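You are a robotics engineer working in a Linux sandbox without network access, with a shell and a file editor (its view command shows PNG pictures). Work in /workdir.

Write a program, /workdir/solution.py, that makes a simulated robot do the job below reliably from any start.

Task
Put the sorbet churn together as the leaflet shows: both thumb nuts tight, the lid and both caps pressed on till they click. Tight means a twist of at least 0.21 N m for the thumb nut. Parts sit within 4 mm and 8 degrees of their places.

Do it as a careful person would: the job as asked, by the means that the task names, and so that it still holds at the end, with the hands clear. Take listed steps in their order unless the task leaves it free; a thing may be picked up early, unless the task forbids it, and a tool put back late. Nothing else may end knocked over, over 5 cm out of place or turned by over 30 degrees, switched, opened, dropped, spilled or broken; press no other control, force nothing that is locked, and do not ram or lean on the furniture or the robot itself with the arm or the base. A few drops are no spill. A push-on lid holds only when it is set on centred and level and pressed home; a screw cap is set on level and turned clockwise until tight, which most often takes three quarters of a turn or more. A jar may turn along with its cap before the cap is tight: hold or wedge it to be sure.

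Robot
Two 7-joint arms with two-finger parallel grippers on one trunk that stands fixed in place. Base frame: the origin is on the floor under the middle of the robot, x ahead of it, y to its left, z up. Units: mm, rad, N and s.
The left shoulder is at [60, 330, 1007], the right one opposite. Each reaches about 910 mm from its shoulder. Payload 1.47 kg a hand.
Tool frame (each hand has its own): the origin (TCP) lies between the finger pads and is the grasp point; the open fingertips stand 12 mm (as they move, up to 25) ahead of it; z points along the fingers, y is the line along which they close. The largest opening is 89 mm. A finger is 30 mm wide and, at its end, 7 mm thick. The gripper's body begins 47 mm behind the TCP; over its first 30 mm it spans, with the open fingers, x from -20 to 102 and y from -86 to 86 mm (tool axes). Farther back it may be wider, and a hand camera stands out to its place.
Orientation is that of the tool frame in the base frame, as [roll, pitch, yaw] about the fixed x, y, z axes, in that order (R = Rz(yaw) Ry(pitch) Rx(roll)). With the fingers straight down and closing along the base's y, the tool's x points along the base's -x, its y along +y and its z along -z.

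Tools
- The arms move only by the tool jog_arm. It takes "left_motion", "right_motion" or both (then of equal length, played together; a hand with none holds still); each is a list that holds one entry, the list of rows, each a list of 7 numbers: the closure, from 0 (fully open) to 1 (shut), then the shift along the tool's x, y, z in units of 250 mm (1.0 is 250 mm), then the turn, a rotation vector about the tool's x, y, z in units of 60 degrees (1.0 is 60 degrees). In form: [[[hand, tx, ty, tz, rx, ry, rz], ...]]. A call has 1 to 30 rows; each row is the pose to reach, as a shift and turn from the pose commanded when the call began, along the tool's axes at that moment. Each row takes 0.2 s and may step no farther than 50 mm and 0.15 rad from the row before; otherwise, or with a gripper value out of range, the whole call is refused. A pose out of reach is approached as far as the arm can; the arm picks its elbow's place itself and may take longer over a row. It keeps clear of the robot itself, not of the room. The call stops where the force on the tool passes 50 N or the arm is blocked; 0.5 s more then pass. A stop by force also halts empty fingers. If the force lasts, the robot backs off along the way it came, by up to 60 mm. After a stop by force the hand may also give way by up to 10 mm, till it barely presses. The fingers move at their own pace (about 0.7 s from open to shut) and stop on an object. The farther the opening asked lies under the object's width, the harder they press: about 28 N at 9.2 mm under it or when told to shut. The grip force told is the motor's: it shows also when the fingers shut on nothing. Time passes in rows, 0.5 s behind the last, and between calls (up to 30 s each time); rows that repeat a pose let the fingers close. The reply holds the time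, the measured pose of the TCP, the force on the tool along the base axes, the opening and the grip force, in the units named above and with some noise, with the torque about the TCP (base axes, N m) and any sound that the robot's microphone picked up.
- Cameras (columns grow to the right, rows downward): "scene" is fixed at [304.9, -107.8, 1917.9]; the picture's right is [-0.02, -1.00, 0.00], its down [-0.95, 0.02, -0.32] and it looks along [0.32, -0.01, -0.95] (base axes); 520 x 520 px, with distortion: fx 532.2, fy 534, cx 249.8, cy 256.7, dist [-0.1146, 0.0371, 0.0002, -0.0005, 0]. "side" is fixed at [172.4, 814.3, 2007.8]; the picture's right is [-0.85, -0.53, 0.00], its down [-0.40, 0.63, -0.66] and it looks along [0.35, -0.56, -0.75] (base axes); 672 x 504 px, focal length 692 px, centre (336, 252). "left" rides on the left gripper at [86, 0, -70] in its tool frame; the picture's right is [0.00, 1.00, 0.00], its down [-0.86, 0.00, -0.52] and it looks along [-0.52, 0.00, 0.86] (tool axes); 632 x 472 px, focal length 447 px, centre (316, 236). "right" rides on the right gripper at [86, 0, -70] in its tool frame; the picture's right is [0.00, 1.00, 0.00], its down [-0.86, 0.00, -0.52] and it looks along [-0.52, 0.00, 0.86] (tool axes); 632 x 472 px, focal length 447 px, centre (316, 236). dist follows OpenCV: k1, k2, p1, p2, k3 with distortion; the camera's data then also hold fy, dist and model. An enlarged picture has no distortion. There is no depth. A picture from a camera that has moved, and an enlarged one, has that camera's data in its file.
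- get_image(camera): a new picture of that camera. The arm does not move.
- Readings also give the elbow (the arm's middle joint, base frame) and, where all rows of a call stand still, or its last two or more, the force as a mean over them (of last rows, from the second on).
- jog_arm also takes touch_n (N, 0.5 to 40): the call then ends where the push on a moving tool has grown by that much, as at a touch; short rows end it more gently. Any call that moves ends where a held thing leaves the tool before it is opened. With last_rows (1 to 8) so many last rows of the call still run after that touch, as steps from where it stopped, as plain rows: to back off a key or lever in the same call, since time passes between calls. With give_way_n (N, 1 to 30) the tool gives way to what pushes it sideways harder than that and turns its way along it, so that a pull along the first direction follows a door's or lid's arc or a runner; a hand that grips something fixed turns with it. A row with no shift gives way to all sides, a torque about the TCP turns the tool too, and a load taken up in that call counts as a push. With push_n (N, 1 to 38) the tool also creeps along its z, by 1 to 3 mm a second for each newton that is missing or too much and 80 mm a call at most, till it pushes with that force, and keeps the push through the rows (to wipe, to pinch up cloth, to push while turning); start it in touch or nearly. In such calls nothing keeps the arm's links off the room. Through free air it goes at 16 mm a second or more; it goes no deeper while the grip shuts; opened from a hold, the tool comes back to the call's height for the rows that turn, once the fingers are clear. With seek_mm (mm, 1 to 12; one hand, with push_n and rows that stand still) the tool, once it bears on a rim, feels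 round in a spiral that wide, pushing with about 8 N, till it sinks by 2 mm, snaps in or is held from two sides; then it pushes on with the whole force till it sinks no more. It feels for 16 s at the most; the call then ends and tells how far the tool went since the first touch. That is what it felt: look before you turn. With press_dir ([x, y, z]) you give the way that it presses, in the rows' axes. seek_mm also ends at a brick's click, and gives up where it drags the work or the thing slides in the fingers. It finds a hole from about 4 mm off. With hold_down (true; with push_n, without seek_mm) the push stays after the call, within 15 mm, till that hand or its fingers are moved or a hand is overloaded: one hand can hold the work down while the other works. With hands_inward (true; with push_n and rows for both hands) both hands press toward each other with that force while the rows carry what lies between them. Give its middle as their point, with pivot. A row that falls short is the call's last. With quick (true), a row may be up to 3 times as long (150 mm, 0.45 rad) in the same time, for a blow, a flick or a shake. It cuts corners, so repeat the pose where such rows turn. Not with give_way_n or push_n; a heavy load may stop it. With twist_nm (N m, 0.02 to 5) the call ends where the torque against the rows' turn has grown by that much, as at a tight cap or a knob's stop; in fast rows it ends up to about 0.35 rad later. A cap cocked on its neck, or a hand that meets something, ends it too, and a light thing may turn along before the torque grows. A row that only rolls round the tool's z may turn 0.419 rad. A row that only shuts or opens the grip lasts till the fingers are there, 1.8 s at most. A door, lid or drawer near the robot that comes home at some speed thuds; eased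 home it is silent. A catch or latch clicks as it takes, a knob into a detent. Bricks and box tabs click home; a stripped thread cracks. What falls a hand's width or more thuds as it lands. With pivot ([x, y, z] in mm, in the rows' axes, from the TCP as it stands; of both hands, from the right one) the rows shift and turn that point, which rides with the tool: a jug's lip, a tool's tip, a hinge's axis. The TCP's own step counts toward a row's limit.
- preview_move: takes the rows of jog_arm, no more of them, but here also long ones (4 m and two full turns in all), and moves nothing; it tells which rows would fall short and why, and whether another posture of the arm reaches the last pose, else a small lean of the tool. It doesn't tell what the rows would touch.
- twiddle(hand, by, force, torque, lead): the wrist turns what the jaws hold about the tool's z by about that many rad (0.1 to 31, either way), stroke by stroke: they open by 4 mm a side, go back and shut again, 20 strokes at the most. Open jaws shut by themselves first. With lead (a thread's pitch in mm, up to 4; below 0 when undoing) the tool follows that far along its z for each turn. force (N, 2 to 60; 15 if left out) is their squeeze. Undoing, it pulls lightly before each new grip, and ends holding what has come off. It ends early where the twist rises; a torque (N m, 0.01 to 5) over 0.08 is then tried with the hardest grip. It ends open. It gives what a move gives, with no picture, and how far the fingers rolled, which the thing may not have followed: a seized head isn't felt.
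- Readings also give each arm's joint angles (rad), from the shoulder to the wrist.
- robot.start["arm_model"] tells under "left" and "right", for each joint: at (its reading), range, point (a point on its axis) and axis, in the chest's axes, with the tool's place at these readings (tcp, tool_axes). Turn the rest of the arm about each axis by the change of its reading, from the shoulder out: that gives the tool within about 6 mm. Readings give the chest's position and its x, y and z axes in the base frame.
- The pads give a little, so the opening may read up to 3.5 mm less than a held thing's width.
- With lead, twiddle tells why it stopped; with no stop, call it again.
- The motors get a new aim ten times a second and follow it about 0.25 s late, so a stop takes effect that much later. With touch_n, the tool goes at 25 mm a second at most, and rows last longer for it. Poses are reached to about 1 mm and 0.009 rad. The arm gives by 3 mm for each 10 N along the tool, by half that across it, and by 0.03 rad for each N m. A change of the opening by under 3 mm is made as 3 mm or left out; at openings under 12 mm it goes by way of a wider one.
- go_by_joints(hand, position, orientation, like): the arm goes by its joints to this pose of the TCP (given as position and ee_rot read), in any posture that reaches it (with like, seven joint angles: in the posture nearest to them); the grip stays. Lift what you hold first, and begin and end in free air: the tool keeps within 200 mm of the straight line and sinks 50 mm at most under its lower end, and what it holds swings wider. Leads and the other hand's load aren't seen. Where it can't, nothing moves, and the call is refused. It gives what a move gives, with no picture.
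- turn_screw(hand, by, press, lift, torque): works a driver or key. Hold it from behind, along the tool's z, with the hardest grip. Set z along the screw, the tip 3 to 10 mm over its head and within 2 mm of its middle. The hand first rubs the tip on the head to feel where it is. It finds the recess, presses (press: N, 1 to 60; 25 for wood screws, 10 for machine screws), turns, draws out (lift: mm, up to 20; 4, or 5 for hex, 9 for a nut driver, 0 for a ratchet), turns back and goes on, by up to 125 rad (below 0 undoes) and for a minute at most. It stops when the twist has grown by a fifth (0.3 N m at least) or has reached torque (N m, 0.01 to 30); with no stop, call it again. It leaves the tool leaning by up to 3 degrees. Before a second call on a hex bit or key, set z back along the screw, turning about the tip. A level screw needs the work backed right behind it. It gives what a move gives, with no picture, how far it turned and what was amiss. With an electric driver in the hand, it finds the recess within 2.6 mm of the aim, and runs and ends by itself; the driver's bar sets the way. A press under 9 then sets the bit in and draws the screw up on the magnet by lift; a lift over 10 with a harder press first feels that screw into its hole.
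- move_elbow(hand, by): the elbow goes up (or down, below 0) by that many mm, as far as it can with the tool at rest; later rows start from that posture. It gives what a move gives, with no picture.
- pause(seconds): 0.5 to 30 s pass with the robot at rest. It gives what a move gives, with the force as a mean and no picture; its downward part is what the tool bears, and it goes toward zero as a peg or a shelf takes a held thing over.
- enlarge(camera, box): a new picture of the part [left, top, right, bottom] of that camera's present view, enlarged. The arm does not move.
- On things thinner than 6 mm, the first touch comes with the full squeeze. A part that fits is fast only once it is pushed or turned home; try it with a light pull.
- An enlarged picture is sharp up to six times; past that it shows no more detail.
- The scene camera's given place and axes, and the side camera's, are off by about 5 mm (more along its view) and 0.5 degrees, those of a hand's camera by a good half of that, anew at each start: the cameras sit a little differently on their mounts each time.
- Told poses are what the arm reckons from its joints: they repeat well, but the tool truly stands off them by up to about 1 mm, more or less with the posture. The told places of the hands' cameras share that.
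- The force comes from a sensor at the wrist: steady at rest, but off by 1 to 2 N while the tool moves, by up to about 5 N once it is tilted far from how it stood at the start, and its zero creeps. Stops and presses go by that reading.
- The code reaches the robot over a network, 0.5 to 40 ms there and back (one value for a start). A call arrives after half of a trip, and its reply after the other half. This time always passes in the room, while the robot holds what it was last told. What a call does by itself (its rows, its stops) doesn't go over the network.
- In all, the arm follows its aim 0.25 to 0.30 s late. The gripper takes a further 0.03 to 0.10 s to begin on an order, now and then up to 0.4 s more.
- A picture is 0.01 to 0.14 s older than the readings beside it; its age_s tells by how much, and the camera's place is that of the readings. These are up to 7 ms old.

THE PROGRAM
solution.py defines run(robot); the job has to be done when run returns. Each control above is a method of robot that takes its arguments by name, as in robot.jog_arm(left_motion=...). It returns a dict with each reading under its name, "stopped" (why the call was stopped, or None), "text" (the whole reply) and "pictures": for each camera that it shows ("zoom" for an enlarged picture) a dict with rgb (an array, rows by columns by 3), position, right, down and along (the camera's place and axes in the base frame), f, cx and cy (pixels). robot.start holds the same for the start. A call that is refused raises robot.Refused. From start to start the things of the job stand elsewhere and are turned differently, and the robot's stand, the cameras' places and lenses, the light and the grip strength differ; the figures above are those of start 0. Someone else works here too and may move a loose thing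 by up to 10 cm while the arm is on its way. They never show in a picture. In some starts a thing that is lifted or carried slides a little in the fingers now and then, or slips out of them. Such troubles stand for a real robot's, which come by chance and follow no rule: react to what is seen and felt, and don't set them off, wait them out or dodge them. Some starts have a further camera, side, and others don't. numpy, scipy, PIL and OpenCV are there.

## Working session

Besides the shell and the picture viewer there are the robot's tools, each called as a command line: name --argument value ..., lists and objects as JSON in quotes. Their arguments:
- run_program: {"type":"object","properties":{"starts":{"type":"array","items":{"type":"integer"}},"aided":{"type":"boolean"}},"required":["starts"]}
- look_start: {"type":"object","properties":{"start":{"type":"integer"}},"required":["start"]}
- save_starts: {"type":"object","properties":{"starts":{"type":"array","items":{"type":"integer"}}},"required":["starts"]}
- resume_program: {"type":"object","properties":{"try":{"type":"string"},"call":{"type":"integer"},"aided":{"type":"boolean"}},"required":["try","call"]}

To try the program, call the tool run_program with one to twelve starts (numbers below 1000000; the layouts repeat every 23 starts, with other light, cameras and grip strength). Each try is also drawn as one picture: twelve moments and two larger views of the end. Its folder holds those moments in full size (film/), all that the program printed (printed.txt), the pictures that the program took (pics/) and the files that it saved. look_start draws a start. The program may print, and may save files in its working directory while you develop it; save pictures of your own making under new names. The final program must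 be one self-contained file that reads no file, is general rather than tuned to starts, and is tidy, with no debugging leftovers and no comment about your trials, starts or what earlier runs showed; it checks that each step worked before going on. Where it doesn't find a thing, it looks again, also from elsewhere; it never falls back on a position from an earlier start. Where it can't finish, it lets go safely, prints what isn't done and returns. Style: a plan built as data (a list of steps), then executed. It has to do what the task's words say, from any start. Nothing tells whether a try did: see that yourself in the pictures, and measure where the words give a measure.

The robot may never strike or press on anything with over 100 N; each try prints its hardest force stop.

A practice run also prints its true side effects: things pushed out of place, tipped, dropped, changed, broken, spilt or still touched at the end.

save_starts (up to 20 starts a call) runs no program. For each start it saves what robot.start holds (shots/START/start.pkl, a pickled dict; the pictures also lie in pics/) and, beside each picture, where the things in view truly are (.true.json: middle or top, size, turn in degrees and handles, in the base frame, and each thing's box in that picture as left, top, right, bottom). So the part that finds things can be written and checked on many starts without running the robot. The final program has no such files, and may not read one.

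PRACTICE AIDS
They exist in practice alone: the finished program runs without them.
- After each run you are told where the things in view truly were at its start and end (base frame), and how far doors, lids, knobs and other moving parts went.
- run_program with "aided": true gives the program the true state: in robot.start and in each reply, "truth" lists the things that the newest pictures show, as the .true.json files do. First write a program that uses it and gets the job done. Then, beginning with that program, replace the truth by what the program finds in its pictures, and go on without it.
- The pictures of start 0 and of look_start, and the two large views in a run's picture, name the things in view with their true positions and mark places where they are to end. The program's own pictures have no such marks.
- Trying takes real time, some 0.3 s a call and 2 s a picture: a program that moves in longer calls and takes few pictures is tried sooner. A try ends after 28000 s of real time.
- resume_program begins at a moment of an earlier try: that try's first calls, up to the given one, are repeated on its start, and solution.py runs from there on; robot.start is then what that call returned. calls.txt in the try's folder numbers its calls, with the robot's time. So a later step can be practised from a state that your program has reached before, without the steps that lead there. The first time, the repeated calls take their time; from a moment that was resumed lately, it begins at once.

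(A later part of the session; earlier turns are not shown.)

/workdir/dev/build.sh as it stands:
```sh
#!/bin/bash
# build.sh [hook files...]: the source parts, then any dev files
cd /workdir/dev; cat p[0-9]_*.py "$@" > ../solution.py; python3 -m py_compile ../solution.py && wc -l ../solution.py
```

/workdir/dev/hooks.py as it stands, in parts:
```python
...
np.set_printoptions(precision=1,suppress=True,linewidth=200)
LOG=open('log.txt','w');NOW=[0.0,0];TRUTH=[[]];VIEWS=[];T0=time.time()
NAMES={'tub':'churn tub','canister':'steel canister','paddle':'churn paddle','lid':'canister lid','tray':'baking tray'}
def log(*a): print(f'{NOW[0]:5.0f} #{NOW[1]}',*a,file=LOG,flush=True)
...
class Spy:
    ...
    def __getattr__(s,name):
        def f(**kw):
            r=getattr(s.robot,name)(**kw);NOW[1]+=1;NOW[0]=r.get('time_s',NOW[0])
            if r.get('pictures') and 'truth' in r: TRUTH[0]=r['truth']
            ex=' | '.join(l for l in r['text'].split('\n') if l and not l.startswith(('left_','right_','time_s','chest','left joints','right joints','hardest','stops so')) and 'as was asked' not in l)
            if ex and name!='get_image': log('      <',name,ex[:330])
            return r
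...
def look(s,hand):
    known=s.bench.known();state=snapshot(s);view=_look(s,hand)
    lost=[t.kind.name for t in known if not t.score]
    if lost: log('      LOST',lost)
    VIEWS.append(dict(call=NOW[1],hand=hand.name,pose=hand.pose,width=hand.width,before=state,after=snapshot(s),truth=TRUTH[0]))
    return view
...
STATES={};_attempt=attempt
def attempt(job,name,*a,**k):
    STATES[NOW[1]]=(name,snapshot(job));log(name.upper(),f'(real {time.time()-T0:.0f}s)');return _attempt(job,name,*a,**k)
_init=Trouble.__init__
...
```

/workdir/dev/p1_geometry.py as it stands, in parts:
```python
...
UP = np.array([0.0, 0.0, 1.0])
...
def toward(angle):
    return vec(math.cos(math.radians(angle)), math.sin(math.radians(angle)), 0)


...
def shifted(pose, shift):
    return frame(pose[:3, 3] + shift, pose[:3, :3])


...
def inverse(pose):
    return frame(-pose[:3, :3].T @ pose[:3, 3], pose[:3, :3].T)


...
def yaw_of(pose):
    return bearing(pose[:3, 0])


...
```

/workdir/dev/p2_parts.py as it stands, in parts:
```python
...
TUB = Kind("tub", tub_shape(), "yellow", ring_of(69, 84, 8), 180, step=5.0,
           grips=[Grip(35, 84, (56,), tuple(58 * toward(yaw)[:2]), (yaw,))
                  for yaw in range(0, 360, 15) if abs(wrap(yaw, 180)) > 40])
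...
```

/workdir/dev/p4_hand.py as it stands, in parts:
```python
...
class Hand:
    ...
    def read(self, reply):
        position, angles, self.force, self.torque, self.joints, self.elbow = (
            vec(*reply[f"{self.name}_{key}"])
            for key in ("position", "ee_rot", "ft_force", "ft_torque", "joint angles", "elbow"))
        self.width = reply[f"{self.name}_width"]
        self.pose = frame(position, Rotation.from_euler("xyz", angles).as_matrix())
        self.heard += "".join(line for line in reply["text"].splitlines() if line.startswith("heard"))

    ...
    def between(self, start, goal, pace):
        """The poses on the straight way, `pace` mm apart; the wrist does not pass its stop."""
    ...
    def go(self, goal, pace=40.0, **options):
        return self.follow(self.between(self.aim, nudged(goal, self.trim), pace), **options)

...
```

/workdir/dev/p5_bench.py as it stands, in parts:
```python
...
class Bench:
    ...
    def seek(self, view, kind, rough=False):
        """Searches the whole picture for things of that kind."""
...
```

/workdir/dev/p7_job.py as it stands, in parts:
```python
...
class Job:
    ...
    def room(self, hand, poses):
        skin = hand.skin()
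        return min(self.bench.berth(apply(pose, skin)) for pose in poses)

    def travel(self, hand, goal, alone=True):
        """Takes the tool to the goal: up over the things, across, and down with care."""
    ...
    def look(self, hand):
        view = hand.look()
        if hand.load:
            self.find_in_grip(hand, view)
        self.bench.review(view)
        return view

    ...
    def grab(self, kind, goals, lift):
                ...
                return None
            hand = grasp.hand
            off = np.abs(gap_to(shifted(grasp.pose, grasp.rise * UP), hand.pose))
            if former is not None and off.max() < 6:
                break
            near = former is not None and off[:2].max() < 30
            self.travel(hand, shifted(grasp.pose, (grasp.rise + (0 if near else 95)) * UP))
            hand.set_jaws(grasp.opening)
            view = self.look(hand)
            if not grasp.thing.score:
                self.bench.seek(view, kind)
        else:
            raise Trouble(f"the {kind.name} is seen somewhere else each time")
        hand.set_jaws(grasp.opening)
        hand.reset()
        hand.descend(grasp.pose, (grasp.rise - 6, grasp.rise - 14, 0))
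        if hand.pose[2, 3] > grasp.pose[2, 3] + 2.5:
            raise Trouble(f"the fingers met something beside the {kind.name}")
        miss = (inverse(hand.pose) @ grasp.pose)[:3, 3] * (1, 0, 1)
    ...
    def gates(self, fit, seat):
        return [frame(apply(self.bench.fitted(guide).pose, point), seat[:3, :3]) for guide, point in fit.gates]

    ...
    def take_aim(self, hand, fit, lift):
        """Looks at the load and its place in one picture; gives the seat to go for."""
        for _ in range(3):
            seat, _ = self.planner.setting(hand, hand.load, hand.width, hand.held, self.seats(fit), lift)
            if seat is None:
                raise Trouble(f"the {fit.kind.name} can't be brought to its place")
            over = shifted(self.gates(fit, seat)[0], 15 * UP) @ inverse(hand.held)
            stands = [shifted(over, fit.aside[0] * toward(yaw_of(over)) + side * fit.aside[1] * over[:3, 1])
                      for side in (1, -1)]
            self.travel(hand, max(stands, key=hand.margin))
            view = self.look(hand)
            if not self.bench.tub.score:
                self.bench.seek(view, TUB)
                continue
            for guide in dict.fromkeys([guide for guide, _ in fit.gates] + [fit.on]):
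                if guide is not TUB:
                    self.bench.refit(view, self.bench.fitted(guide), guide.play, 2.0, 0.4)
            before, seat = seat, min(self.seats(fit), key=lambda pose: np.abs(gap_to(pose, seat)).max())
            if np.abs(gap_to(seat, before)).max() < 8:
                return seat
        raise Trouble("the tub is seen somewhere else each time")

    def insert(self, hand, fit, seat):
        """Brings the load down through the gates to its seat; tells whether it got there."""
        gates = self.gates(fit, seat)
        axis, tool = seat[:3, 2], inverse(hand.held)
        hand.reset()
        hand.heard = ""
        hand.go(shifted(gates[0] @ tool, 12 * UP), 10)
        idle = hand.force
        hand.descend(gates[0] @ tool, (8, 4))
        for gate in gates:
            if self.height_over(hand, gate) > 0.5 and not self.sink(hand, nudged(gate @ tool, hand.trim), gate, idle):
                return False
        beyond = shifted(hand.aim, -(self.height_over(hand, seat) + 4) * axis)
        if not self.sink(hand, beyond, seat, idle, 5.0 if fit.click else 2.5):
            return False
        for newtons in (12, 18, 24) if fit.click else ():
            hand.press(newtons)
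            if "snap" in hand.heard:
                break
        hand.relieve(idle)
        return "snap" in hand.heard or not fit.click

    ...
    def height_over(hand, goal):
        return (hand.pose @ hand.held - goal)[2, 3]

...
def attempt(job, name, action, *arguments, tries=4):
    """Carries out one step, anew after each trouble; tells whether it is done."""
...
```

View /workdir/runs/017_start14/film.png

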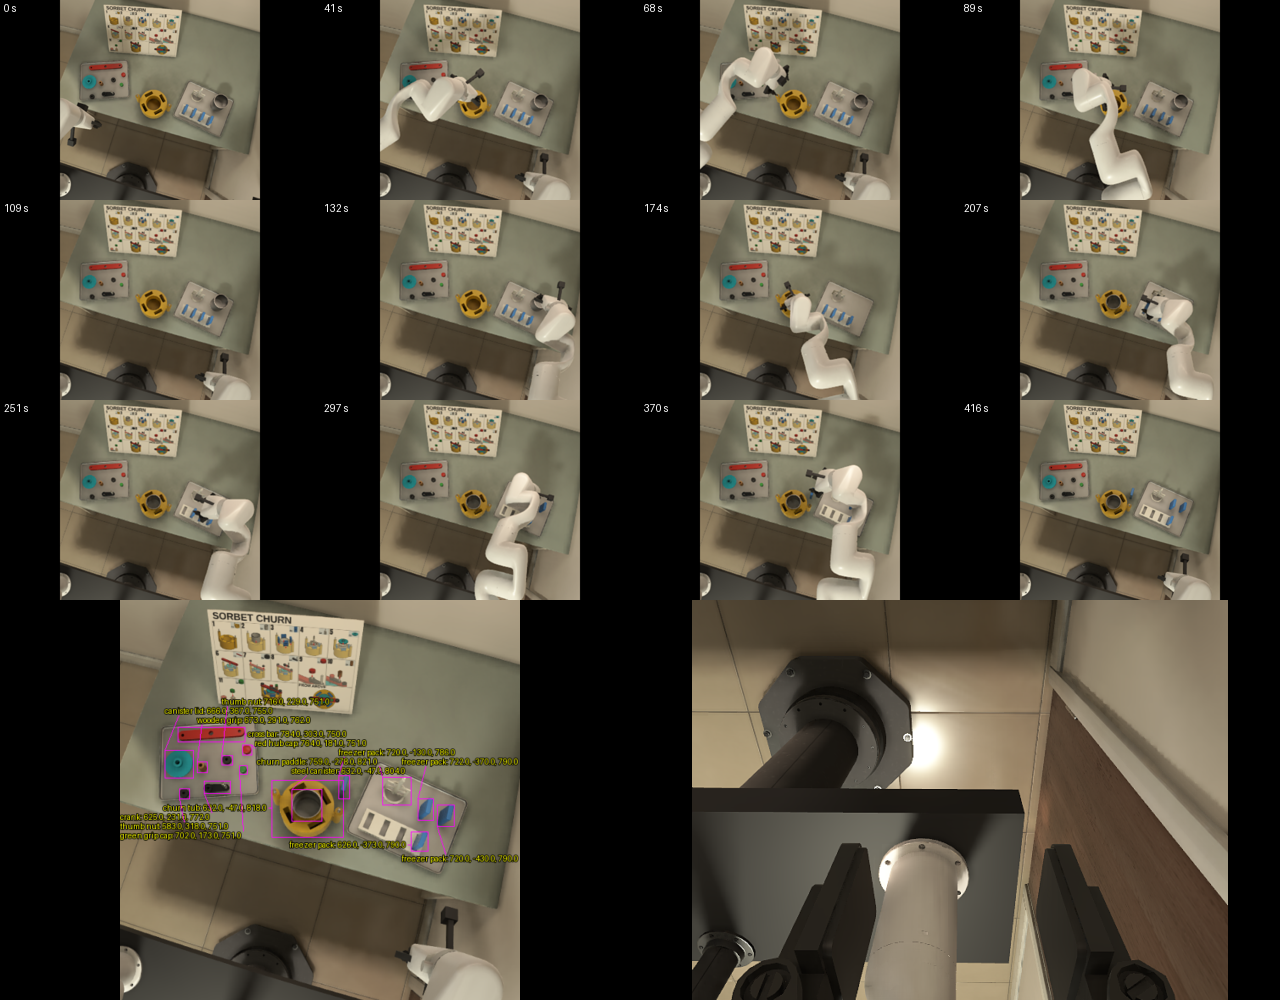

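```bash
cd /workdir/runs/017_start14; sed -n 103,112p calls.txt | cut -c1-700; echo; sed -n 1,6p calls.txt | cut -c1-300; ls pics | head -50
```

```text
103 204.1 s jog_arm
104 205.8 s jog_arm
105 206.9 s jog_arm
106 208.5 s jog_arm
107 211.3 s jog_arm
108 214.9 s jog_arm
109 217.4 s jog_arm
110 223.9 s jog_arm
111 227.6 s jog_arm
112 234.6 s jog_arm

1 3.7 s go_by_joints
2 7.2 s go_by_joints
3 7.3 s get_image
4 41.2 s jog_arm
5 43.3 s jog_arm
6 44.3 s pause
000_left.json
000_left.png
000_right.json
000_right.png
000_scene.json
000_scene.png
000_side.json
000_side.png
004_scene.json
004_scene.png
009_left.json
009_left.png
013_left.json
013_left.png
018_left.json
018_left.png
025_left.json
025_left.png
030_left.json
030_left.png
038_right.json
038_right.png
041_right.json
041_right.png
045_right.json
045_right.png
050_right.json
050_right.png
054_right.json
054_right.png
061_left.json
061_left.png
069_right.json
069_right.png
074_right.json
074_right.png
078_right.json
078_right.png
083_right.json
083_right.png
096_right.json
096_right.png
108_right.json
108_right.png
115_right.json
115_right.png
120_right.json
120_right.png
147_right.json
147_right.png
```

```bash
cd /workdir/dev; python3 - <<'E'
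import re
s=open('p7_job.py').read()
old=s[s.index("            over = shifted(self.gates(fit, seat)[0], 15 * UP) @ inverse(hand.held)"):s.index("            view = self.look(hand)\n            if not self.bench.tub.score:\n                self.bench.seek(view, TUB)")]
new='''            over = shifted(self.gates(fit, seat)[0], 15 * UP) @ inverse(hand.held)
            stands = [shifted(over, fit.aside[0] * toward(yaw_of(over)) + side * fit.aside[1] * over[:3, 1])
                      for side in (1, -1)]
            stand = max(stands, key=hand.margin)
            while self.room(hand, hand.between(stand, over, 8)) < 6:
                stand, over = shifted(stand, 5 * UP), shifted(over, 5 * UP)
            self.travel(hand, stand)
'''
s=s.replace(old,new)
s=s.replace('''        hand.go(shifted(gates[0] @ tool, 12 * UP), 10)
        idle = hand.force
''','''        hand.go(shifted(gates[0] @ tool, max(12.0, self.height_over(hand, gates[0]) - 3) * UP), 10)
        idle = hand.force
''')
open('p7_job.py','w').write(s)
s=open('hooks.py').read()
s=s.replace("NOW=[0.0,0]","NOW=[0.0,0,0]")
s=s.replace("NOW[1]+=1;","NOW[1]+=1;NOW[2]+=name=='get_image';")
s=s.replace("VIEWS.append(dict(call=NOW[1],","VIEWS.append(dict(call=NOW[1],pic=NOW[2],")
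s=s.replace("            if ex and name!='get_image'","            if r.get('stopped') and 'as was asked' in r['stopped']:\n                n='left' if 'left_motion' in kw else 'right';log('      touch',np.array(r[n+'_position']),np.array(r[n+'_ft_force']))\n            if ex and name!='get_image'")
s=s.replace("def attempt(job,name,*a,**k):","def attempt(job,name,action,*a,**k):").replace("return _attempt(job,name,*a,**k)","return _attempt(job,name,getattr(Job,action.__name__),*a,**k)")
open('hooks.py','w').write(s)
E
./build.sh hooks.py; cat load.py
```

```text
1914 ../solution.py
import pickle,sys,json,time,glob
for f in sorted(glob.glob('/workdir/dev/p[0-9]_*.py')): exec(compile(open(f).read(),f,'exec'))
from PIL import Image
np.set_printoptions(precision=2,suppress=True,linewidth=170)
def overlay(view,items,k=1):
    im=cv2.resize((np.clip(view.rgb,0,1)*255).astype(np.uint8),None,fx=k,fy=k,interpolation=cv2.INTER_CUBIC)
    for shape,pose,*o in items:
        i,px,n=view.trace(shape,pose,*o)
        for p in px: cv2.circle(im,tuple(int(round(v)) for v in ((p+.5)*k-.5)*16),int(16*.8),(255,0,255),-1,cv2.LINE_AA,4)
    return im
def sheet(ims,out,cols=3,scale=1):
    h=max(i.shape[0] for i in ims);w=max(i.shape[1] for i in ims);rows=-(-len(ims)//cols)
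    M=np.zeros((h*rows,w*cols,3),np.uint8)
    for k,i in enumerate(ims): M[k//cols*h:k//cols*h+i.shape[0],k%cols*w:k%cols*w+i.shape[1]]=i
    if scale!=1: M=cv2.resize(M,None,fx=scale,fy=scale,interpolation=cv2.INTER_AREA)
    Image.fromarray(M).save(out)
def start(s): return pickle.load(open(f'/workdir/shots/{s}/start.pkl','rb'))
def true(s,cam='scene'): return json.load(open(f'/workdir/shots/{s}/pics/000_{cam}.true.json'))['things']
```

run_program --starts '[14,0]' --aided true

```text
start 14: the program ran to its end; ended at 1928 s after 1225 calls; force stops 0; side effects: none; picture: runs/018_start14/film.png
truly, at the start (base frame, mm): churn tub middle [632.0, -47.0, 818.0], turned -91.0 degrees; steel canister middle [738.0, -402.0, 794.0], turned -99.0 degrees; freezer pack middle [651.0, -225.0, 790.0], turned -9.0 degrees; freezer pack middle [643.0, -274.0, 790.0], turned -9.0 degrees; freezer pack middle [635.0, -324.0, 790.0], turned -9.0 degrees; freezer pack middle [626.0, -373.0, 790.0], turned -9.0 degrees; churn paddle middle [759.0, -278.0, 821.0], turned -99.0 degrees; cross bar middle [784.0, 303.0, 750.0], turned -70.0 degrees; crank middle [625.0, 231.0, 772.0], turned -70.0 degrees; wooden grip middle [673.0, 291.0, 762.0], turned 137.0 degrees; canister lid middle [666.0, 367.0, 755.0], turned -70.0 degrees; thumb nut middle [583.0, 318.0, 751.0], turned -39.0 degrees; thumb nut middle [716.0, 229.0, 751.0], turned 13.0 degrees; red hub cap middle [764.0, 181.0, 751.0], turned -70.0 degrees; green grip cap middle [702.0, 173.0, 751.0], turned -70.0 degrees; baking tray middle [704.0, 285.0, 746.0], turned -70.0 degrees
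truly, at the end (base frame, mm): churn tub middle [631.0, -47.0, 818.0], turned -96.0 degrees; steel canister middle [631.0, -48.0, 804.0], turned -61.0 degrees; freezer pack middle [597.0, -4.0, 800.0], turned 38.0 degrees; freezer pack middle [674.0, -12.0, 800.0], turned -52.0 degrees; freezer pack middle [588.0, -81.0, 800.0], turned -51.0 degrees; freezer pack middle [665.0, -89.0, 800.0], turned -141.0 degrees; churn paddle middle [631.0, -47.0, 835.0], turned -95.0 degrees; cross bar middle [630.0, -46.0, 878.0], turned -96.0 degrees; crank middle [628.0, -72.0, 913.0], turned -95.0 degrees; wooden grip middle [626.0, -99.0, 912.0], turned 55.0 degrees; canister lid middle [631.0, -48.0, 859.0], turned -105.0 degrees; thumb nut middle [621.0, -135.0, 891.0], turned -51.0 degrees; thumb nut middle [640.0, 40.0, 891.0], turned -18.0 degrees; red hub cap middle [631.0, -47.0, 910.0], turned -31.0 degrees; green grip cap middle [626.0, -101.0, 939.0], turned -61.0 degrees
freezer pack 3 into its slot: the freezer pack can't be brought to its place
freezer pack 3 into its slot: the freezer pack can't be brought to its place
The churn is put together.

start 0: the program ran to its end; ended at 7 s after 3 calls; force stops 0; side effects: none; picture: runs/018_start0/film.png
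truly, at the start (base frame, mm): churn tub middle [627.0, -128.0, 818.0], turned -148.0 degrees; steel canister middle [749.0, -482.0, 794.0], turned -94.0 degrees; freezer pack middle [645.0, -314.0, 790.0], turned -4.0 degrees; freezer pack middle [642.0, -364.0, 790.0], turned -4.0 degrees; freezer pack middle [639.0, -414.0, 790.0], turned -4.0 degrees; freezer pack middle [635.0, -464.0, 790.0], turned -4.0 degrees; churn paddle middle [758.0, -357.0, 821.0], turned -94.0 degrees; cross bar middle [770.0, 160.0, 750.0], turned -90.0 degrees; crank middle [598.0, 121.0, 772.0], turned -115.0 degrees; wooden grip middle [678.0, 125.0, 762.0], turned 126.0 degrees; canister lid middle [657.0, 259.0, 755.0], turned 63.0 degrees; thumb nut middle [710.0, 170.0, 751.0], turned -90.0 degrees; thumb nut middle [852.0, 209.0, 747.0], turned -135.0 degrees; red hub cap middle [710.0, 52.0, 751.0], turned -90.0 degrees; green grip cap middle [648.0, 65.0, 751.0], turned -90.0 degrees
truly, at the end (base frame, mm): churn tub middle [627.0, -128.0, 818.0], turned -148.0 degrees; steel canister middle [749.0, -482.0, 794.0], turned -94.0 degrees; freezer pack middle [645.0, -314.0, 790.0], turned -4.0 degrees; freezer pack middle [642.0, -364.0, 790.0], turned -4.0 degrees; freezer pack middle [639.0, -414.0, 790.0], turned -4.0 degrees; freezer pack middle [635.0, -464.0, 790.0], turned -4.0 degrees; churn paddle middle [758.0, -357.0, 821.0], turned -94.0 degrees; cross bar middle [770.0, 160.0, 750.0], turned -90.0 degrees; crank middle [598.0, 121.0, 772.0], turned -115.0 degrees; wooden grip middle [678.0, 125.0, 762.0], turned 126.0 degrees; canister lid middle [657.0, 259.0, 755.0], turned 63.0 degrees; thumb nut middle [710.0, 170.0, 751.0], turned -90.0 degrees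; thumb nut middle [852.0, 209.0, 747.0], turned -135.0 degrees; red hub cap middle [710.0, 52.0, 751.0], turned -90.0 degrees; green grip cap middle [648.0, 65.0, 751.0], turned -90.0 degrees
calibrate the hand cameras: there is no free way for the hand
calibrate the hand cameras: there is no free way for the hand
calibrate the hand cameras: there is no free way for the hand
calibrate the hand cameras: there is no free way for the hand
Not done: calibrate the hand cameras; look at the parts; draw the tub within reach; check the hand cameras; canister into the tub; freezer pack 1 into its slot; freezer pack 2 into its slot; freezer pack 3 into its slot; freezer pack 4 into its slot; paddle into the canister; lid pressed on; cross bar over the posts; left thumb nut onto its stud; left thumb nut run down; right thumb nut onto its stud; right thumb nut run down; right thumb nut tight; left thumb nut tight; crank onto the paddle; red cap pressed onto the hub; wooden grip onto the pin; green cap pressed onto the pin; hands clear
```

```bash
cd /workdir/runs; cat 018_start0/log.txt | cut -c1-700; cat 018_start14/log.txt | cut -c1-260 | grep -v "twist " | awk 'NR>30' | head -230
```

```text
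    0 #0 FIND THE THINGS (real 0s)
    7 #3     44s tub:0.94r[-3.4  7.1 -0. ] yaw-0.7 lid:1.00r[-0.   8.5 -4. ] s bar:0.81r[-0.2  7.4 -4. ] yaw-0.6  pack:0.76r[-4.2  7.1 -4.5] yaw-4.6  pack:0.79r[-2.5  5.2 -4.5] yaw-2.2  pack:0.92r[-2.9  6.3 -4.5] yaw-2.3  pack:0.87r[-2.9  6.7 -4.5] yaw-2.3 ister:0.64r[-7.9  9.9 -4. ] addle:0.85r[-2.8  5.9 -4.5] yaw1.9 crank:0.91r[-1.3  7.7 -4. ] yaw-1.1 b nut:0.91r[-0.8  7.7 -3.5] b nut:0.94r[-0.6  6.6  0.5] b cap:1.00r[-1.2  7.5 -3.7]  grip:0.82r[ 0.4  8.5 -4. ] p cap:1.00r[-1.2  7.8 -3.7] tray:0.87r tray:0.67r aflet:0.80r (np.float32(-596.9485), np.float32(448.2858))
    7 #3 CALIBRATE THE HAND CAMERAS (real 53s)
    7 #3    TROUBLE there is no free way for the hand
    7 #3    TROUBLE there is no free way for the hand
    7 #3    TROUBLE there is no free way for the hand
    7 #3    TROUBLE there is no free way for the hand
    7 #3 END (real 55s)
  194 #99    grabbed w 43.9 f [ 0.3  0.3 -0.2]
  203 #105    in grip 0.80 by [-0.3 -0.1 -0.1 -0.   0.   0.1] err[-1.1 -0.1 -1.1] yaw-0.2 T1
  209 #109    sink True off [ 0.1 -0.1  0.2] f [-0.2  0.1  0.2]
  218 #111       touch [595.8  -9.5 858. ] [0.  0.3 0.3]
  218 #111    sink True off [-0.1 -0.3 -0.5] f [-0.5  0.3  1.1]
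  218 #111    insert True off [-0.1 -0.3 -0.5] [595.8  -9.5 858. ] h133 t30 w 43.9
  221 #115       refit freezer pack 1.00 by [ 0.1 -0.2  0.1  0.2  0.  -0.6] err[-0.2 -0.9 -0.1] yaw0.4
  221 #115 FREEZER PACK 2 INTO ITS SLOT (real 345s)
  221 #115    plan 0.2s right [ 642.1 -275.4  850.2] h80 t12 open58 at(0, 0) margin145 berth10.0 score0.87 err[-0.9 -1.4 -0.5] yaw-1.0
  228 #121    plan 0.2s right [ 642.9 -274.2  850.2] h81 t12 open58 at(0, 0) margin144 berth10.0 score1.00 err[-0.1 -0.2 -0.6] yaw-0.3
  236 #125    plan 0.3s right [ 642.5 -274.4  850. ] h82 t12 open58 at(0, 0) margin143 berth10.0 score0.89 err[-0.5 -0.4 -0.7] yaw0.7
  244 #130    grabbed w 43.7 f [0.4 0.2 0. ]
  253 #136    in grip 0.88 by [ 1.4 -0.4 -0.   0.1  0.5  0.5] err[ 0.9  0.4 -0.1] yaw1.0
  258 #140    sink True off [0.2 0.1 0.3] f [ 0.1 -0.1  0.1]
  267 #142       touch [672.1  -8.7 860.1] [0.  0.1 0. ]
  267 #142    sink True off [ 0.3  0.6 -0.2] f [-0.2 -0.1  0.7]
  267 #142    insert True off [ 0.3  0.6 -0.2] [672.1  -8.7 860.1] h44 t12 w 43.7
  271 #146       refit freezer pack 1.00 by [-0.  -0.1  0.1  0.1 -0.1 -0.8] err[ 0.3 -0.1 -0.1] yaw0.4
  271 #146 FREEZER PACK 3 INTO ITS SLOT (real 420s)
  271 #146    plan 0.2s right [ 634.  -324.3  850. ] h80 t12 open58 at(0, 0) margin151 berth10.0 score0.94 err[-1.  -0.3 -0.7] yaw-0.7
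  279 #152    plan 0.2s right [ 634.2 -323.4  850.2] h80 t12 open58 at(0, 0) margin151 berth10.0 score1.00 err[-0.8  0.6 -0.6] yaw-0.7
  287 #156    plan 0.2s right [ 634.2 -323.7  850. ] h81 t12 open58 at(0, 0) margin150 berth10.0 score1.00 err[-0.8  0.3 -0.7] yaw0.2
  294 #161    grabbed w 43.9 f [ 0.   0.2 -0.1]
  296 #162    TROUBLE the freezer pack can't be brought to its place
  312 #166       touch [ 718.7 -370.4  849.6] [-0.2  0.   0.2]
  318 #170    plan 0.1s right [ 720.  -370.   850.2] h0 t12 open58 at(0, 0) margin109 berth10.0 score1.00 err[94.   3.  -0.5] yaw-81.0
  324 #175    plan 0.1s right [ 718.3 -370.3  850.1] h-1 t12 open58 at(0, 0) margin111 berth10.0 score1.00 err[-0.8 -0.3 -0.6] yaw0.2
  331 #179    plan 0.1s right [ 718.5 -370.   850. ] h-1 t12 open58 at(0, 0) margin111 berth10.0 score0.99 err[-0.5 -0.  -0.7] yaw0.1
  338 #184    grabbed w 43.9 f [ 0.   0.2 -0.2]
  340 #185    TROUBLE the freezer pack can't be brought to its place
  344 #187       touch [ 720.5 -370.4  850.6] [-0.1  0.   0.3]
  350 #191    plan 0.2s right [ 720.  -370.   850.2] h0 t12 open58 at(0, 0) margin109 berth10.0 score0.99 err[ 1.   0.  -0.5] yaw1.0
  357 #196    plan 0.1s right [ 719.4 -370.4  850.1] h-0 t12 open58 at(0, 0) margin110 berth10.0 score1.00 err[-0.6 -0.4 -0.6] yaw-0.3
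  364 #200    plan 0.1s right [ 719.5 -370.3  850. ] h-0 t12 open58 at(0, 0) margin110 berth10.0 score0.99 err[-0.5 -0.3 -0.7] yaw-0.1
  372 #205    grabbed w 43.9 f [0.  0.1 0.2]
  381 #211    in grip 0.90 by [-0.1 -0.5  0.3  0.1  0.   0.3] err[-0.3 -0.4 -1.3] yaw0.2
  386 #215    sink True off [-0.4 -0.1 -0.2] f [-0.3 -0.1  0.3]
  395 #217       touch [592.6 -84.5 860. ] [-0.3  0.   0.5]
  395 #217    sink True off [ 0.3  0.3 -0.8] f [-0.4 -0.2  1.1]
  395 #217    insert True off [ 0.3  0.3 -0.8] [592.6 -84.5 860. ] h44 t12 w 43.9
  398 #221       refit freezer pack 0.90 by [ 0.   0.2  0.1 -0.1 -0.1  0.2] err[-0.5 -0.2 -0.4] yaw0.8
  398 #221 FREEZER PACK 4 INTO ITS SLOT (real 611s)
  398 #221    plan 0.3s right [ 625.1 -376.2  848.3] h81 t30 open58 at(0, 0) margin150 berth10.0 score1.00 err[-0.3  0.6 -0.5] yaw0.3
  406 #227    plan 0.1s right [ 625.4 -376.8  848.2] h80 t30 open58 at(0, 0) margin151 berth10.0 score1.00 err[ 0.1  0.1 -0.6] yaw-0.7
  413 #231    plan 0.2s right [ 625.6 -376.7  848.3] h80 t30 open58 at(0, 0) margin151 berth10.0 score1.00 err[ 0.3  0.2 -0.5] yaw-0.6
  420 #236    grabbed w 43.9 f [0.2 0.3 0.1]
  433 #242    in grip 0.93 by [-0.5 -0.1 -0.1 -0.  -0.   0.1] err[ 0.6  0.6 -0.2] yaw-0.3
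  438 #246    sink True off [-0.3 -0.1 -0.3] f [-0.1 -0.2  0.2]
  447 #248    sink True off [ 0.2  0.8 -0.3] f [-0.3 -0.3  4.7]
  449 #251    insert True off [-0.5  0.6 -0.2] [667.  -83.  857.8] h-46 t30 w 43.9
  453 #255       refit freezer pack 1.00 by [-0.4  0.   0.1 -0.  -0.3 -0.8] err[ 0.1 -0.1 -0.4] yaw-0.9
  453 #255 PADDLE INTO THE CANISTER (real 683s)
  453 #255    plan 0.1s right [ 759.9 -278.5  878.6] h6 t18 open26 at(0, 0) margin90 berth10.0 score0.93 err[ 0.9 -0.5 -0.5] yaw0.2
  460 #261       refit tub 0.84 by [ 0.3  1.2 -0.  -0.   0.  -0.4] err[0.2 1.2 0.1] yaw-0.6
  460 #261    plan 0.1s right [ 757.6 -278.5  878.6] h6 t18 open26 at(0, 0) margin92 berth10.0 score0.90 err[-1.4 -0.5 -0.5] yaw-0.5
  467 #265    plan 0.1s right [ 758.  -278.2  878.6] h5 t18 open26 at(0, 0) margin91 berth10.0 score0.80 err[-1.1 -0.2 -0.5] yaw-1.2
  474 #270    grabbed w 12.4 f [0.  0.2 0.1]
  483 #276    in grip 0.67 by [ 1.9  0.5  0.3 -0.2  0.3 -0.4] err[-0.1 -0.1 -0.4] yaw-1.1 T1
  483 #276       refit tub 0.79 by [-0.2 -1.5 -0.2  0.   0.   0.1] err[-0.1 -0.3 -0.1] yaw-0.5
  483 #276       refit canister 0.81 by [-0.1 -0.   0.   0.  -0.1 -0. ] err[ 0.7  0.6 -0.2]
  489 #280    sink True off [-0.8 -0.1 -0.1] f [-0.1 -0.2  0.1]
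  500 #282       touch [631.8 -46.7 892.6] [0.  0.3 0.5]
  500 #282    sink True off [1.1 0.8 0.3] f [-0.2 -0.2  1. ]
  500 #282    insert True off [1.1 0.8 0.3] [631.8 -46.7 892.6] h13 t18 w 12.4
  504 #286       refit paddle 0.55 by [-0.2 -0.2  0.   0.1 -0.1 -1. ] err[-0.2 -0.7 -0.7] yaw-1.5
  504 #286 LID PRESSED ON (real 747s)
  504 #286    plan 0.3s left [665.  366.7 782.4] h0 t12 open42 at(0, 0) margin168 berth10.0 score1.00 err[-1.  -0.3 -0.1]
  522 #293    plan 0.1s left [665.6 366.8 782.3] h0 t12 open42 at(0, 0) margin168 berth10.0 score1.00 err[-0.4 -0.2 -0.2]
  528 #297    plan 0.2s left [665.5 366.8 782.4] h0 t12 open42 at(0, 0) margin168 berth10.0 score0.96 err[-0.5 -0.2 -0.1]
  535 #302    grabbed w 26.5 f [-0.3  0.2  0.2]
  542 #308    in grip 0.84 by [ 0.4  0.1 -0.2 -0.  -0.1 -0. ] err[-0.2 -0.7  0.2] T1
  542 #308       refit paddle 0.72 by [-0.  -0.2  0.  -0.  -0.   1. ] err[-0.5 -0.8 -0.6] yaw-0.1
  542 #308       refit canister 1.00 by [-0.2 -0.2 -0.   0.1 -0.1  0. ] err[ 0.4 -0.6 -0.2]
  548 #312    sink True off [-0.4  0.  -0.7] f [ 0.4  0.2 -0.5]
  550 #313    sink True off [ 0.  -0.2 -0.8] f [ 0.2  0.3 -0.3]
  555 #314    sink True off [-0.6 -0.3 -0.1] f [ 0.4  0.6 -0.3]
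  557 #315       touch [631.4 -47.2 887.7] [ 0.2 -0.2  0.8]
  557 #315    sink True off [-0.  -0.5  1.4] f [0.  0.1 0.8]
  559 #316       press 12 {} [632.1 -47.8 887.5] [-2.3  2.1 11.3]
  561 #317       < jog_arm heard: snap
  561 #317       press 18 {} [631.8 -47.5 886.5] [-7.6  6.4 18.4]
  564 #321    insert True off [ 0.3 -0.6  0.3] [631.6 -47.3 886.6] h-31 t12 w 26.0
  567 #325       refit lid 0.95 by [ 0.  -0.   0.1  0.4  0.7 -0. ] err[0.1 0.1 0.2]
  567 #325 CROSS BAR OVER THE POSTS (real 834s)
  567 #325    plan 0.4s left [783.  307.8 774.8] h-70 t30 open39 at(0, 0) margin37 berth4.5 score0.87 err[ 0.6  0.5 -0. ] yaw0.1
  576 #331    plan 0.2s left [782.  307.5 774.7] h-70 t30 open39 at(0, 0) margin37 berth5.0 score0.99 err[-0.4  0.2 -0.1] yaw-0.2
  583 #335    plan 0.3s left [782.3 307.6 774.6] h-70 t30 open39 at(0, 0) margin37 berth4.7 score0.93 err[-0.2  0.3 -0.3] yaw-0.2
  590 #340    grabbed w 29.7 f [0.3 0.3 0. ]
  599 #346    in grip 0.79 by [ 0.4 -0.1  0.2  0.  -0.2  0.1] err[-0.7 -0.5 -0.9] yaw0.5
  599 #346       refit paddle 0.00 by [0. 0. 0. 0. 0. 0.] err[-0.8  0.3 -0.4] yaw-1.0
  604 #350    sink True off [-0.2  0.2  0. ] f [0.1 0.  0. ]
  606 #351    sink True off [-0.6  0.4  0.1] f [-0.4 -0.3  0.4]
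  607 #352    sink True off [-0.5  0.  -0.3] f [-0.1  0.4 -0.2]
  611 #353    sink True off [-0.5 -0.  -0.7] f [-0.7  0.2  4.2]
  613 #356    insert True off [-0.4  0.6 -0.3] [631.4 -41.7 902.9] h-91 t30 w 29.7
  616 #360       refit cross bar 0.93 by [-0.3 -0.2  0.   0.5 -0.2 -0.1] err[-1.  -0.6  0.1] yaw0.2
  616 #360 LEFT THUMB NUT ONTO ITS STUD (real 901s)
  616 #360    plan 0.7s left [715.7 228.6 774.9] h-45 t18 open42 at(0, 0) margin119 berth9.9 score0.82 err[-0.3 -0.4  0.4]
  624 #365    plan 0.4s left [716.1 228.7 774.9] h-45 t18 open42 at(0, 0) margin119 berth10.0 score0.87 err[ 0.1 -0.3  0.4]
  631 #369    plan 0.6s left [716.2 228.8 774.9] h-45 t18 open42 at(0, 0) margin119 berth10.0 score0.81 err[ 0.2 -0.2  0.4]
  638 #374    grabbed w 27.1 f [-0.1  0.5  0.2]
  645 #380    in grip 0.84 by [-1.   0.1  0.2 -0.   0.  -0.1] err[-0.7  0.2 -1.5]
  650 #384    sink True off [-0.8 -0.5 -0.1] f [-0.5  0.1 -0.1]
  652 #385       touch [635.   39.6 927.2] [0.1 0.1 0. ]
  654 #386       press 8 {} [634.3  40.9 921.4] [-4.5  2.9  8. ]
  657 #390    sink True off [ 0.4  0.3 -1.8] f [0.8 0.4 1.4]
  657 #390    insert True off [ 0.4  0.3 -1.8] [634.3  40.9 921.4] h-31 t18 w 27.1
  660 #394       refit thumb nut 0.79 by [-0.4 -0.1 -0.1  0.4 -0.2 -0. ] err[0.1 0.2 0.1]
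  660 #394 LEFT THUMB NUT RUN DOWN (real 979s)
  671 #401    straddle left height 6.2 [633.4  41.3 920.3] h-27 t-0 [ 0.2  0.4 -0.2] err[-0.4  0.2 -1.2]
  732 #402       < twiddle fingers rolled: 18.675 | strokes: 7
  751 #412    straddle left height 3.2 [633.6  41.9 917.4] h-27 t0 [ 0.   0.2 -0.2] err[-0.2 -0.4 -0.3]
  812 #413       < twiddle fingers rolled: 18.675 | strokes: 7
  831 #423    straddle left height -0.7 [633.9  41.9 913.5] h-26 t-0 [ 0.1  0.  -0.3] err[ 0.2  0.2 -1.2]
  854 #433    straddle left height -1.0 [633.3  42.3 912.8] h-27 t-0 [0.3 0.  0.1] err[-0.3  0.2 -0.4]
  854 #433 RIGHT THUMB NUT ONTO ITS STUD (real 1248s)
  854 #433    plan 2.7s left [582.7 317.7 781. ] h-75 t18 open42 at(0, 0) margin218 berth4.5 score0.74 err[-0.3 -0.3  0.5]
  865 #439    plan 1.4s left [582.7 317.6 781. ] h-75 t18 open42 at(0, 0) margin218 berth4.6 score0.80 err[-0.3 -0.4  0.5]
  873 #443    plan 2.3s left [582.5 317.8 781. ] h-75 t18 open42 at(0, 0) margin218 berth4.7 score0.82 err[-0.5 -0.2  0.5]
  882 #448    grabbed w 27.6 f [ 0.   0.1 -0.1]
  892 #454    in grip 0.71 by [-0.4  0.2  0.1 -0.   0.1 -0.1] err[-0.5 -0.5 -0.5]
  896 #458    sink True off [-0.2  0.2 -0.3] f [ 0.   0.3 -0.5]
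  898 #459    sink True off [ 0.2 -0.3 -0.8] f [-1.1  1.   3.5]
  900 #462    insert True off [ 0.3 -0.3 -0.8] [ 629.3 -133.8  928.2] h-47 t18 w 27.6
  903 #466       refit thumb nut 0.75 by [-0.   0.1 -0.   0.2 -0.2  0. ] err[-0.5  0.2  0.2]
  903 #466 RIGHT THUMB NUT RUN DOWN (real 1329s)
  919 #476    straddle right height 6.0 [ 629.4 -133.4  920.1] h19 t0 [ 0.  -0.1 -0.3] err[-0.5  0.4 -1.4]
  979 #477       < twiddle fingers rolled: 18.5 | strokes: 7
  992 #484       refit tub 0.87 by [-0.6 -1.1  0.  -0.  -0.   0.5] err[0.3 0.3 0.1] yaw-0.1
  998 #487    straddle right height 1.8 [ 629.7 -134.6  915.5] h19 t-0 [ 0.   0.1 -0.4] err[-0.4  0.3 -1.6]
 1058 #488       < twiddle fingers rolled: 18.675 | strokes: 7
 1077 #498    straddle right height -1.3 [ 630.1 -135.5  913.2] h19 t0 [ 0.3  0.2 -0.3] err[-0.1  0.  -1.7]
 1100 #508    straddle right height -1.2 [ 629.8 -134.9  913. ] h19 t0 [ 0.  -0.2 -0.2] err[-0.4  0.  -0.5]
 1100 #508 RIGHT THUMB NUT TIGHT (real 1581s)
 1117 #518    straddle left height -0.7 [632.1  41.3 916.3] h74 t-10 [ 0.1 -0.2  0. ] err[0.2 0.  0.1]
 1130 #526    straddle right height -1.2 [ 629.8 -135.1  912.9] h49 t-0 [ 0.6  0.2 -0.2] err[ 0.   0.3 -0.4]
 1238 #631       refit tub 0.87 by [ 0.5 -1.  -0.   0.   0.  -0.8] err[0.3 0.2 0.3] yaw0.1
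 1243 #634    straddle right height -1.2 [ 629.5 -136.1  913.1] h34 t-0 [ 0.3  0.1 -0.1] err[ 0.3  0.3 -0.3]
 1347 #736 LEFT THUMB NUT TIGHT (real 2181s)
 1355 #742       refit tub 0.62 by [-3.3  0.1 -0.  -0.  -0.   1.3] err[-0.  -0.6  0.3] yaw2.4
 1355 #742       LOST ['red hub cap']
 1362 #745    straddle right height -1.4 [ 624.2 -134.9  915.3] h-77 t-10 [ 0.5  0.3 -0.1] err[-0.8 -0.3 -0.8]
 1375 #753    straddle left height 0.2 [634.   40.3 914.6] h3 t0 [ 0.3 -0.2 -0.4] err[-0.1 -0.5  0.8]
 1481 #858       refit tub 0.75 by [-0.  -0.7  0.1  0.   0.  -1.4] err[ 0.3 -0.1  0.2] yaw-0.4
 1487 #861    straddle left height -0.2 [636.   39.5 914.3] h-12 t0 [ 0.1 -0.6 -0.7] err[ 0.1 -0.4  0.5]
 1600 #969    straddle left height -0.4 [636.1  40.7 914.3] h13 t0 [ 0.1 -0.6  0.1] err[-0.2  0.4  0.4]
 1705 #1071 CRANK ONTO THE PADDLE (real 3065s)
 1705 #1071    plan 0.7s left [616.9 254.9 781. ] h-71 t18 open40 at(0, 0) margin193 berth2.3 score0.82 err[ 0.1  0.8 -0. ] yaw-0.5
 1716 #1078    plan 0.4s left [616.8 253.5 781. ] h-70 t18 open40 at(0, 0) margin194 berth2.5 score0.87 err[ 0.1 -0.5 -0. ] yaw-0.2
 1723 #1082    plan 0.4s left [616.6 253.4 781. ] h-70 t18 open40 at(0, 0) margin194 berth2.5 score0.88 err[-0.  -0.6 -0.1] yaw-0.1
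 1731 #1087    grabbed w 26.0 f [ 0.2 -0.7 -0.2]
 1738 #1093    in grip 0.78 by [-0.3  0.1 -0.2  0.  -0.5 -0.3] err[-0.2 -0.1 -0.1] yaw-0.5
 1738 #1093       refit tub 0.91 by [ 1.3  0.3  0.  -0.   0.  -0.3] err[-0.5  0.   0.3] yaw0.8
 1738 #1093       refit paddle 0.64 by [-0.1 -0.5 -0.   0.1 -0.1 -0.1] err[-0.  -0.3 -0.2] yaw-0.2
 1743 #1097    sink True off [ 0.2  0.1 -0.2] f [0.4 0.1 0.4]
 1745 #1098    sink True off [ 0.3 -0.  -0.4] f [0.  0.1 0.6]
 1747 #1099       touch [630.9 -47.  937.6] [-0.1 -0.1 -0.9]
 1748 #1100       press 8 {} [631.  -46.9 922.6] [-3.5  2.9  6.9]
 1751 #1104    sink True off [ 0.3  0.6 -1.2] f [0.4 0.1 1.3]
 1751 #1104    insert True off [ 0.3  0.6 -1.2] [630.8 -46.6 922.6] h-96 t18 w 26.0
 1755 #1108       refit tub 0.97 by [-0.4 -0.7 -0.1 -0.  -0.  -1. ] err[-0.8 -0.7  0.1] yaw-0.3
 1755 #1108       refit crank 0.78 by [-0.2 -0.  -0.   0.4 -0.   1.1] err[-1.1 -0.3  1.4] yaw-0.4 T2
 1755 #1108 RED CAP PRESSED ONTO THE HUB (real 3144s)
 1762 #1112       seek 0s b cap:1.00[-0.3  0.3  0.3]
 1762 #1112    plan 1.3s left [763.3 183.1 774.6] h-75 t24 open40 at(0, 0) margin45 berth8.4 score1.00 err[-0.3  0.3  0.3]
 1771 #1116    plan 0.3s left [763.4 183.1 774.6] h-75 t24 open40 at(0, 0) margin45 berth7.9 score0.96 err[-0.1  0.3  0.3]
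 1778 #1120    plan 0.3s left [763.5 183.2 774.6] h-75 t24 open40 at(0, 0) margin45 berth7.9 score0.95 err[-0.   0.4  0.3]
 1785 #1125    grabbed w 26.0 f [ 0.6 -0.7 -0.1]
 1793 #1131    in grip 0.93 by [ 0.1  0.  -0.6  0.   0.1  0. ] err[-0.6  0.4  0. ]
 1793 #1131       refit paddle 0.46 by [-0.  -0.2 -0.   0.1 -0.   0. ] err[-0.1 -0.8 -0.5] yaw-1.1
 1799 #1135    sink True off [-0.7  0.2  0.1] f [0.3 0.2 0.4]
 1802 #1136       touch [628.9 -46.4 934.1] [ 0.1 -0.7  0.7]
 1802 #1136    sink True off [ 0.1 -0.4  1.8] f [0.1 0.  1. ]
 1804 #1137       < jog_arm heard: snap
 1804 #1137       press 12 {} [628.9 -46.2 932.9] [-4.2  4.7 12.2]
 1807 #1141    insert True off [ 0.  -0.2  0.7] [628.7 -46.1 933. ] h-36 t24 w 26.0
 1810 #1145       refit red hub cap 0.73 by [-0.3 -0.3  0.   0.2 -0.7  0. ] err[-1.1 -0.4 -0.7]
 1810 #1145 WOODEN GRIP ONTO THE PIN (real 3221s)
 1819 #1151       seek 1s  grip:0.00r
 1824 #1154       seek 1s  grip:0.78r[ 6.1  8.  -0. ]
 1830 #1158       seek 0s  grip:1.00[-0.6 -0.2 -0. ]
 1830 #1158    plan 0.2s left [672.4 290.8 788.6] h45 t18 open36 at(0, 0) margin158 berth10.0 score1.00 err[-0.6 -0.2 -0. ]
 1838 #1162    plan 0.1s left [672.6 290.7 788.6] h45 t18 open36 at(0, 0) margin157 berth10.0 score0.99 err[-0.4 -0.3 -0.1]
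 1845 #1166    plan 0.1s left [672.3 290.6 788.5] h45 t18 open36 at(0, 0) margin158 berth10.0 score0.96 err[-0.7 -0.4 -0.2]
 1852 #1171    grabbed w 22.1 f [ 0.6 -0.8 -0.2]
 1861 #1177    in grip 0.89 by [-0.   0.   0.1  0.1 -0.4  0.1] err[-0.2 -0.1  0.3] T1
 1861 #1177       refit crank 0.70 by [-0.2  0.1  0.   0.5  0.4  0.3] err[ 0.3 -0.1  0.9] yaw-0.0 T2
 1866 #1181    sink True off [ 0.2 -0.1 -0.6] f [0.  0.4 0. ]
 1872 #1182    sink True off [ 0.3 -0.3 -0.8] f [-0.8  0.1  3. ]
 1874 #1185    insert True off [-0.3  0.4 -0.7] [625.5 -99.5 939. ] h-35 t18 w 22.1
 1877 #1189       refit wooden grip 0.91 by [-0.  -0.5  0.   0.8  0.5  0.1] err[-0.1  0.   0.9] T2
 1877 #1189 GREEN CAP PRESSED ONTO THE PIN (real 3312s)
 1877 #1189    plan 0.7s left [701.7 173.  774.2] h-45 t18 open35 at(0, 0) margin126 berth9.8 score1.00 err[-0.3 -0.   0.3]
 1888 #1194    plan 0.3s left [701.3 172.4 774.1] h-45 t18 open35 at(0, 0) margin126 berth9.0 score1.00 err[-0.7 -0.6  0.3]
 1894 #1198    plan 0.2s left [701.  172.4 774.1] h-45 t18 open35 at(0, 0) margin126 berth9.1 score0.92 err[-1.  -0.6  0.2]
 1901 #1203    grabbed w 20.7 f [ 0.2 -0.4  0. ]
 1908 #1209    in grip 1.00 by [-0.3  0.1  0.1 -0.  -0.1 -0.1] err[-0.7 -0.4 -0.1] T1
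 1908 #1209       refit crank 0.82 by [-0.   0.1  0.   0.3 -0.3 -0.5] err[ 0.1 -0.   0.7] yaw-0.4 T2
 1913 #1213    sink True off [ 0.3 -0.   0.1] f [-0.5  0.3 -0.3]
 1916 #1214       touch [ 625.4 -100.5  962.4] [ 0.5 -0.4  0.8]
 1916 #1214    sink True off [ 0.2 -0.3  1.1] f [-0.1  0.3  1. ]
 1918 #1215       < jog_arm heard: snap
 1918 #1215       press 12 {} [ 625.5 -100.8  961.2] [-1.1  0.2 11.8]
 1921 #1219    insert True off [ 0.3 -0.5 -0.2] [ 625.4 -100.7  961.1] h-36 t18 w 20.7
 1924 #1223       refit green grip cap 0.86 by [-0.4 -0.3  0.1 -0.2 -0.4 -0.1] err[-1.   0.5 -0.2] T2
 1924 #1223 HANDS CLEAR (real 3388s)
 1928 #1225 END (real 3393s)
```

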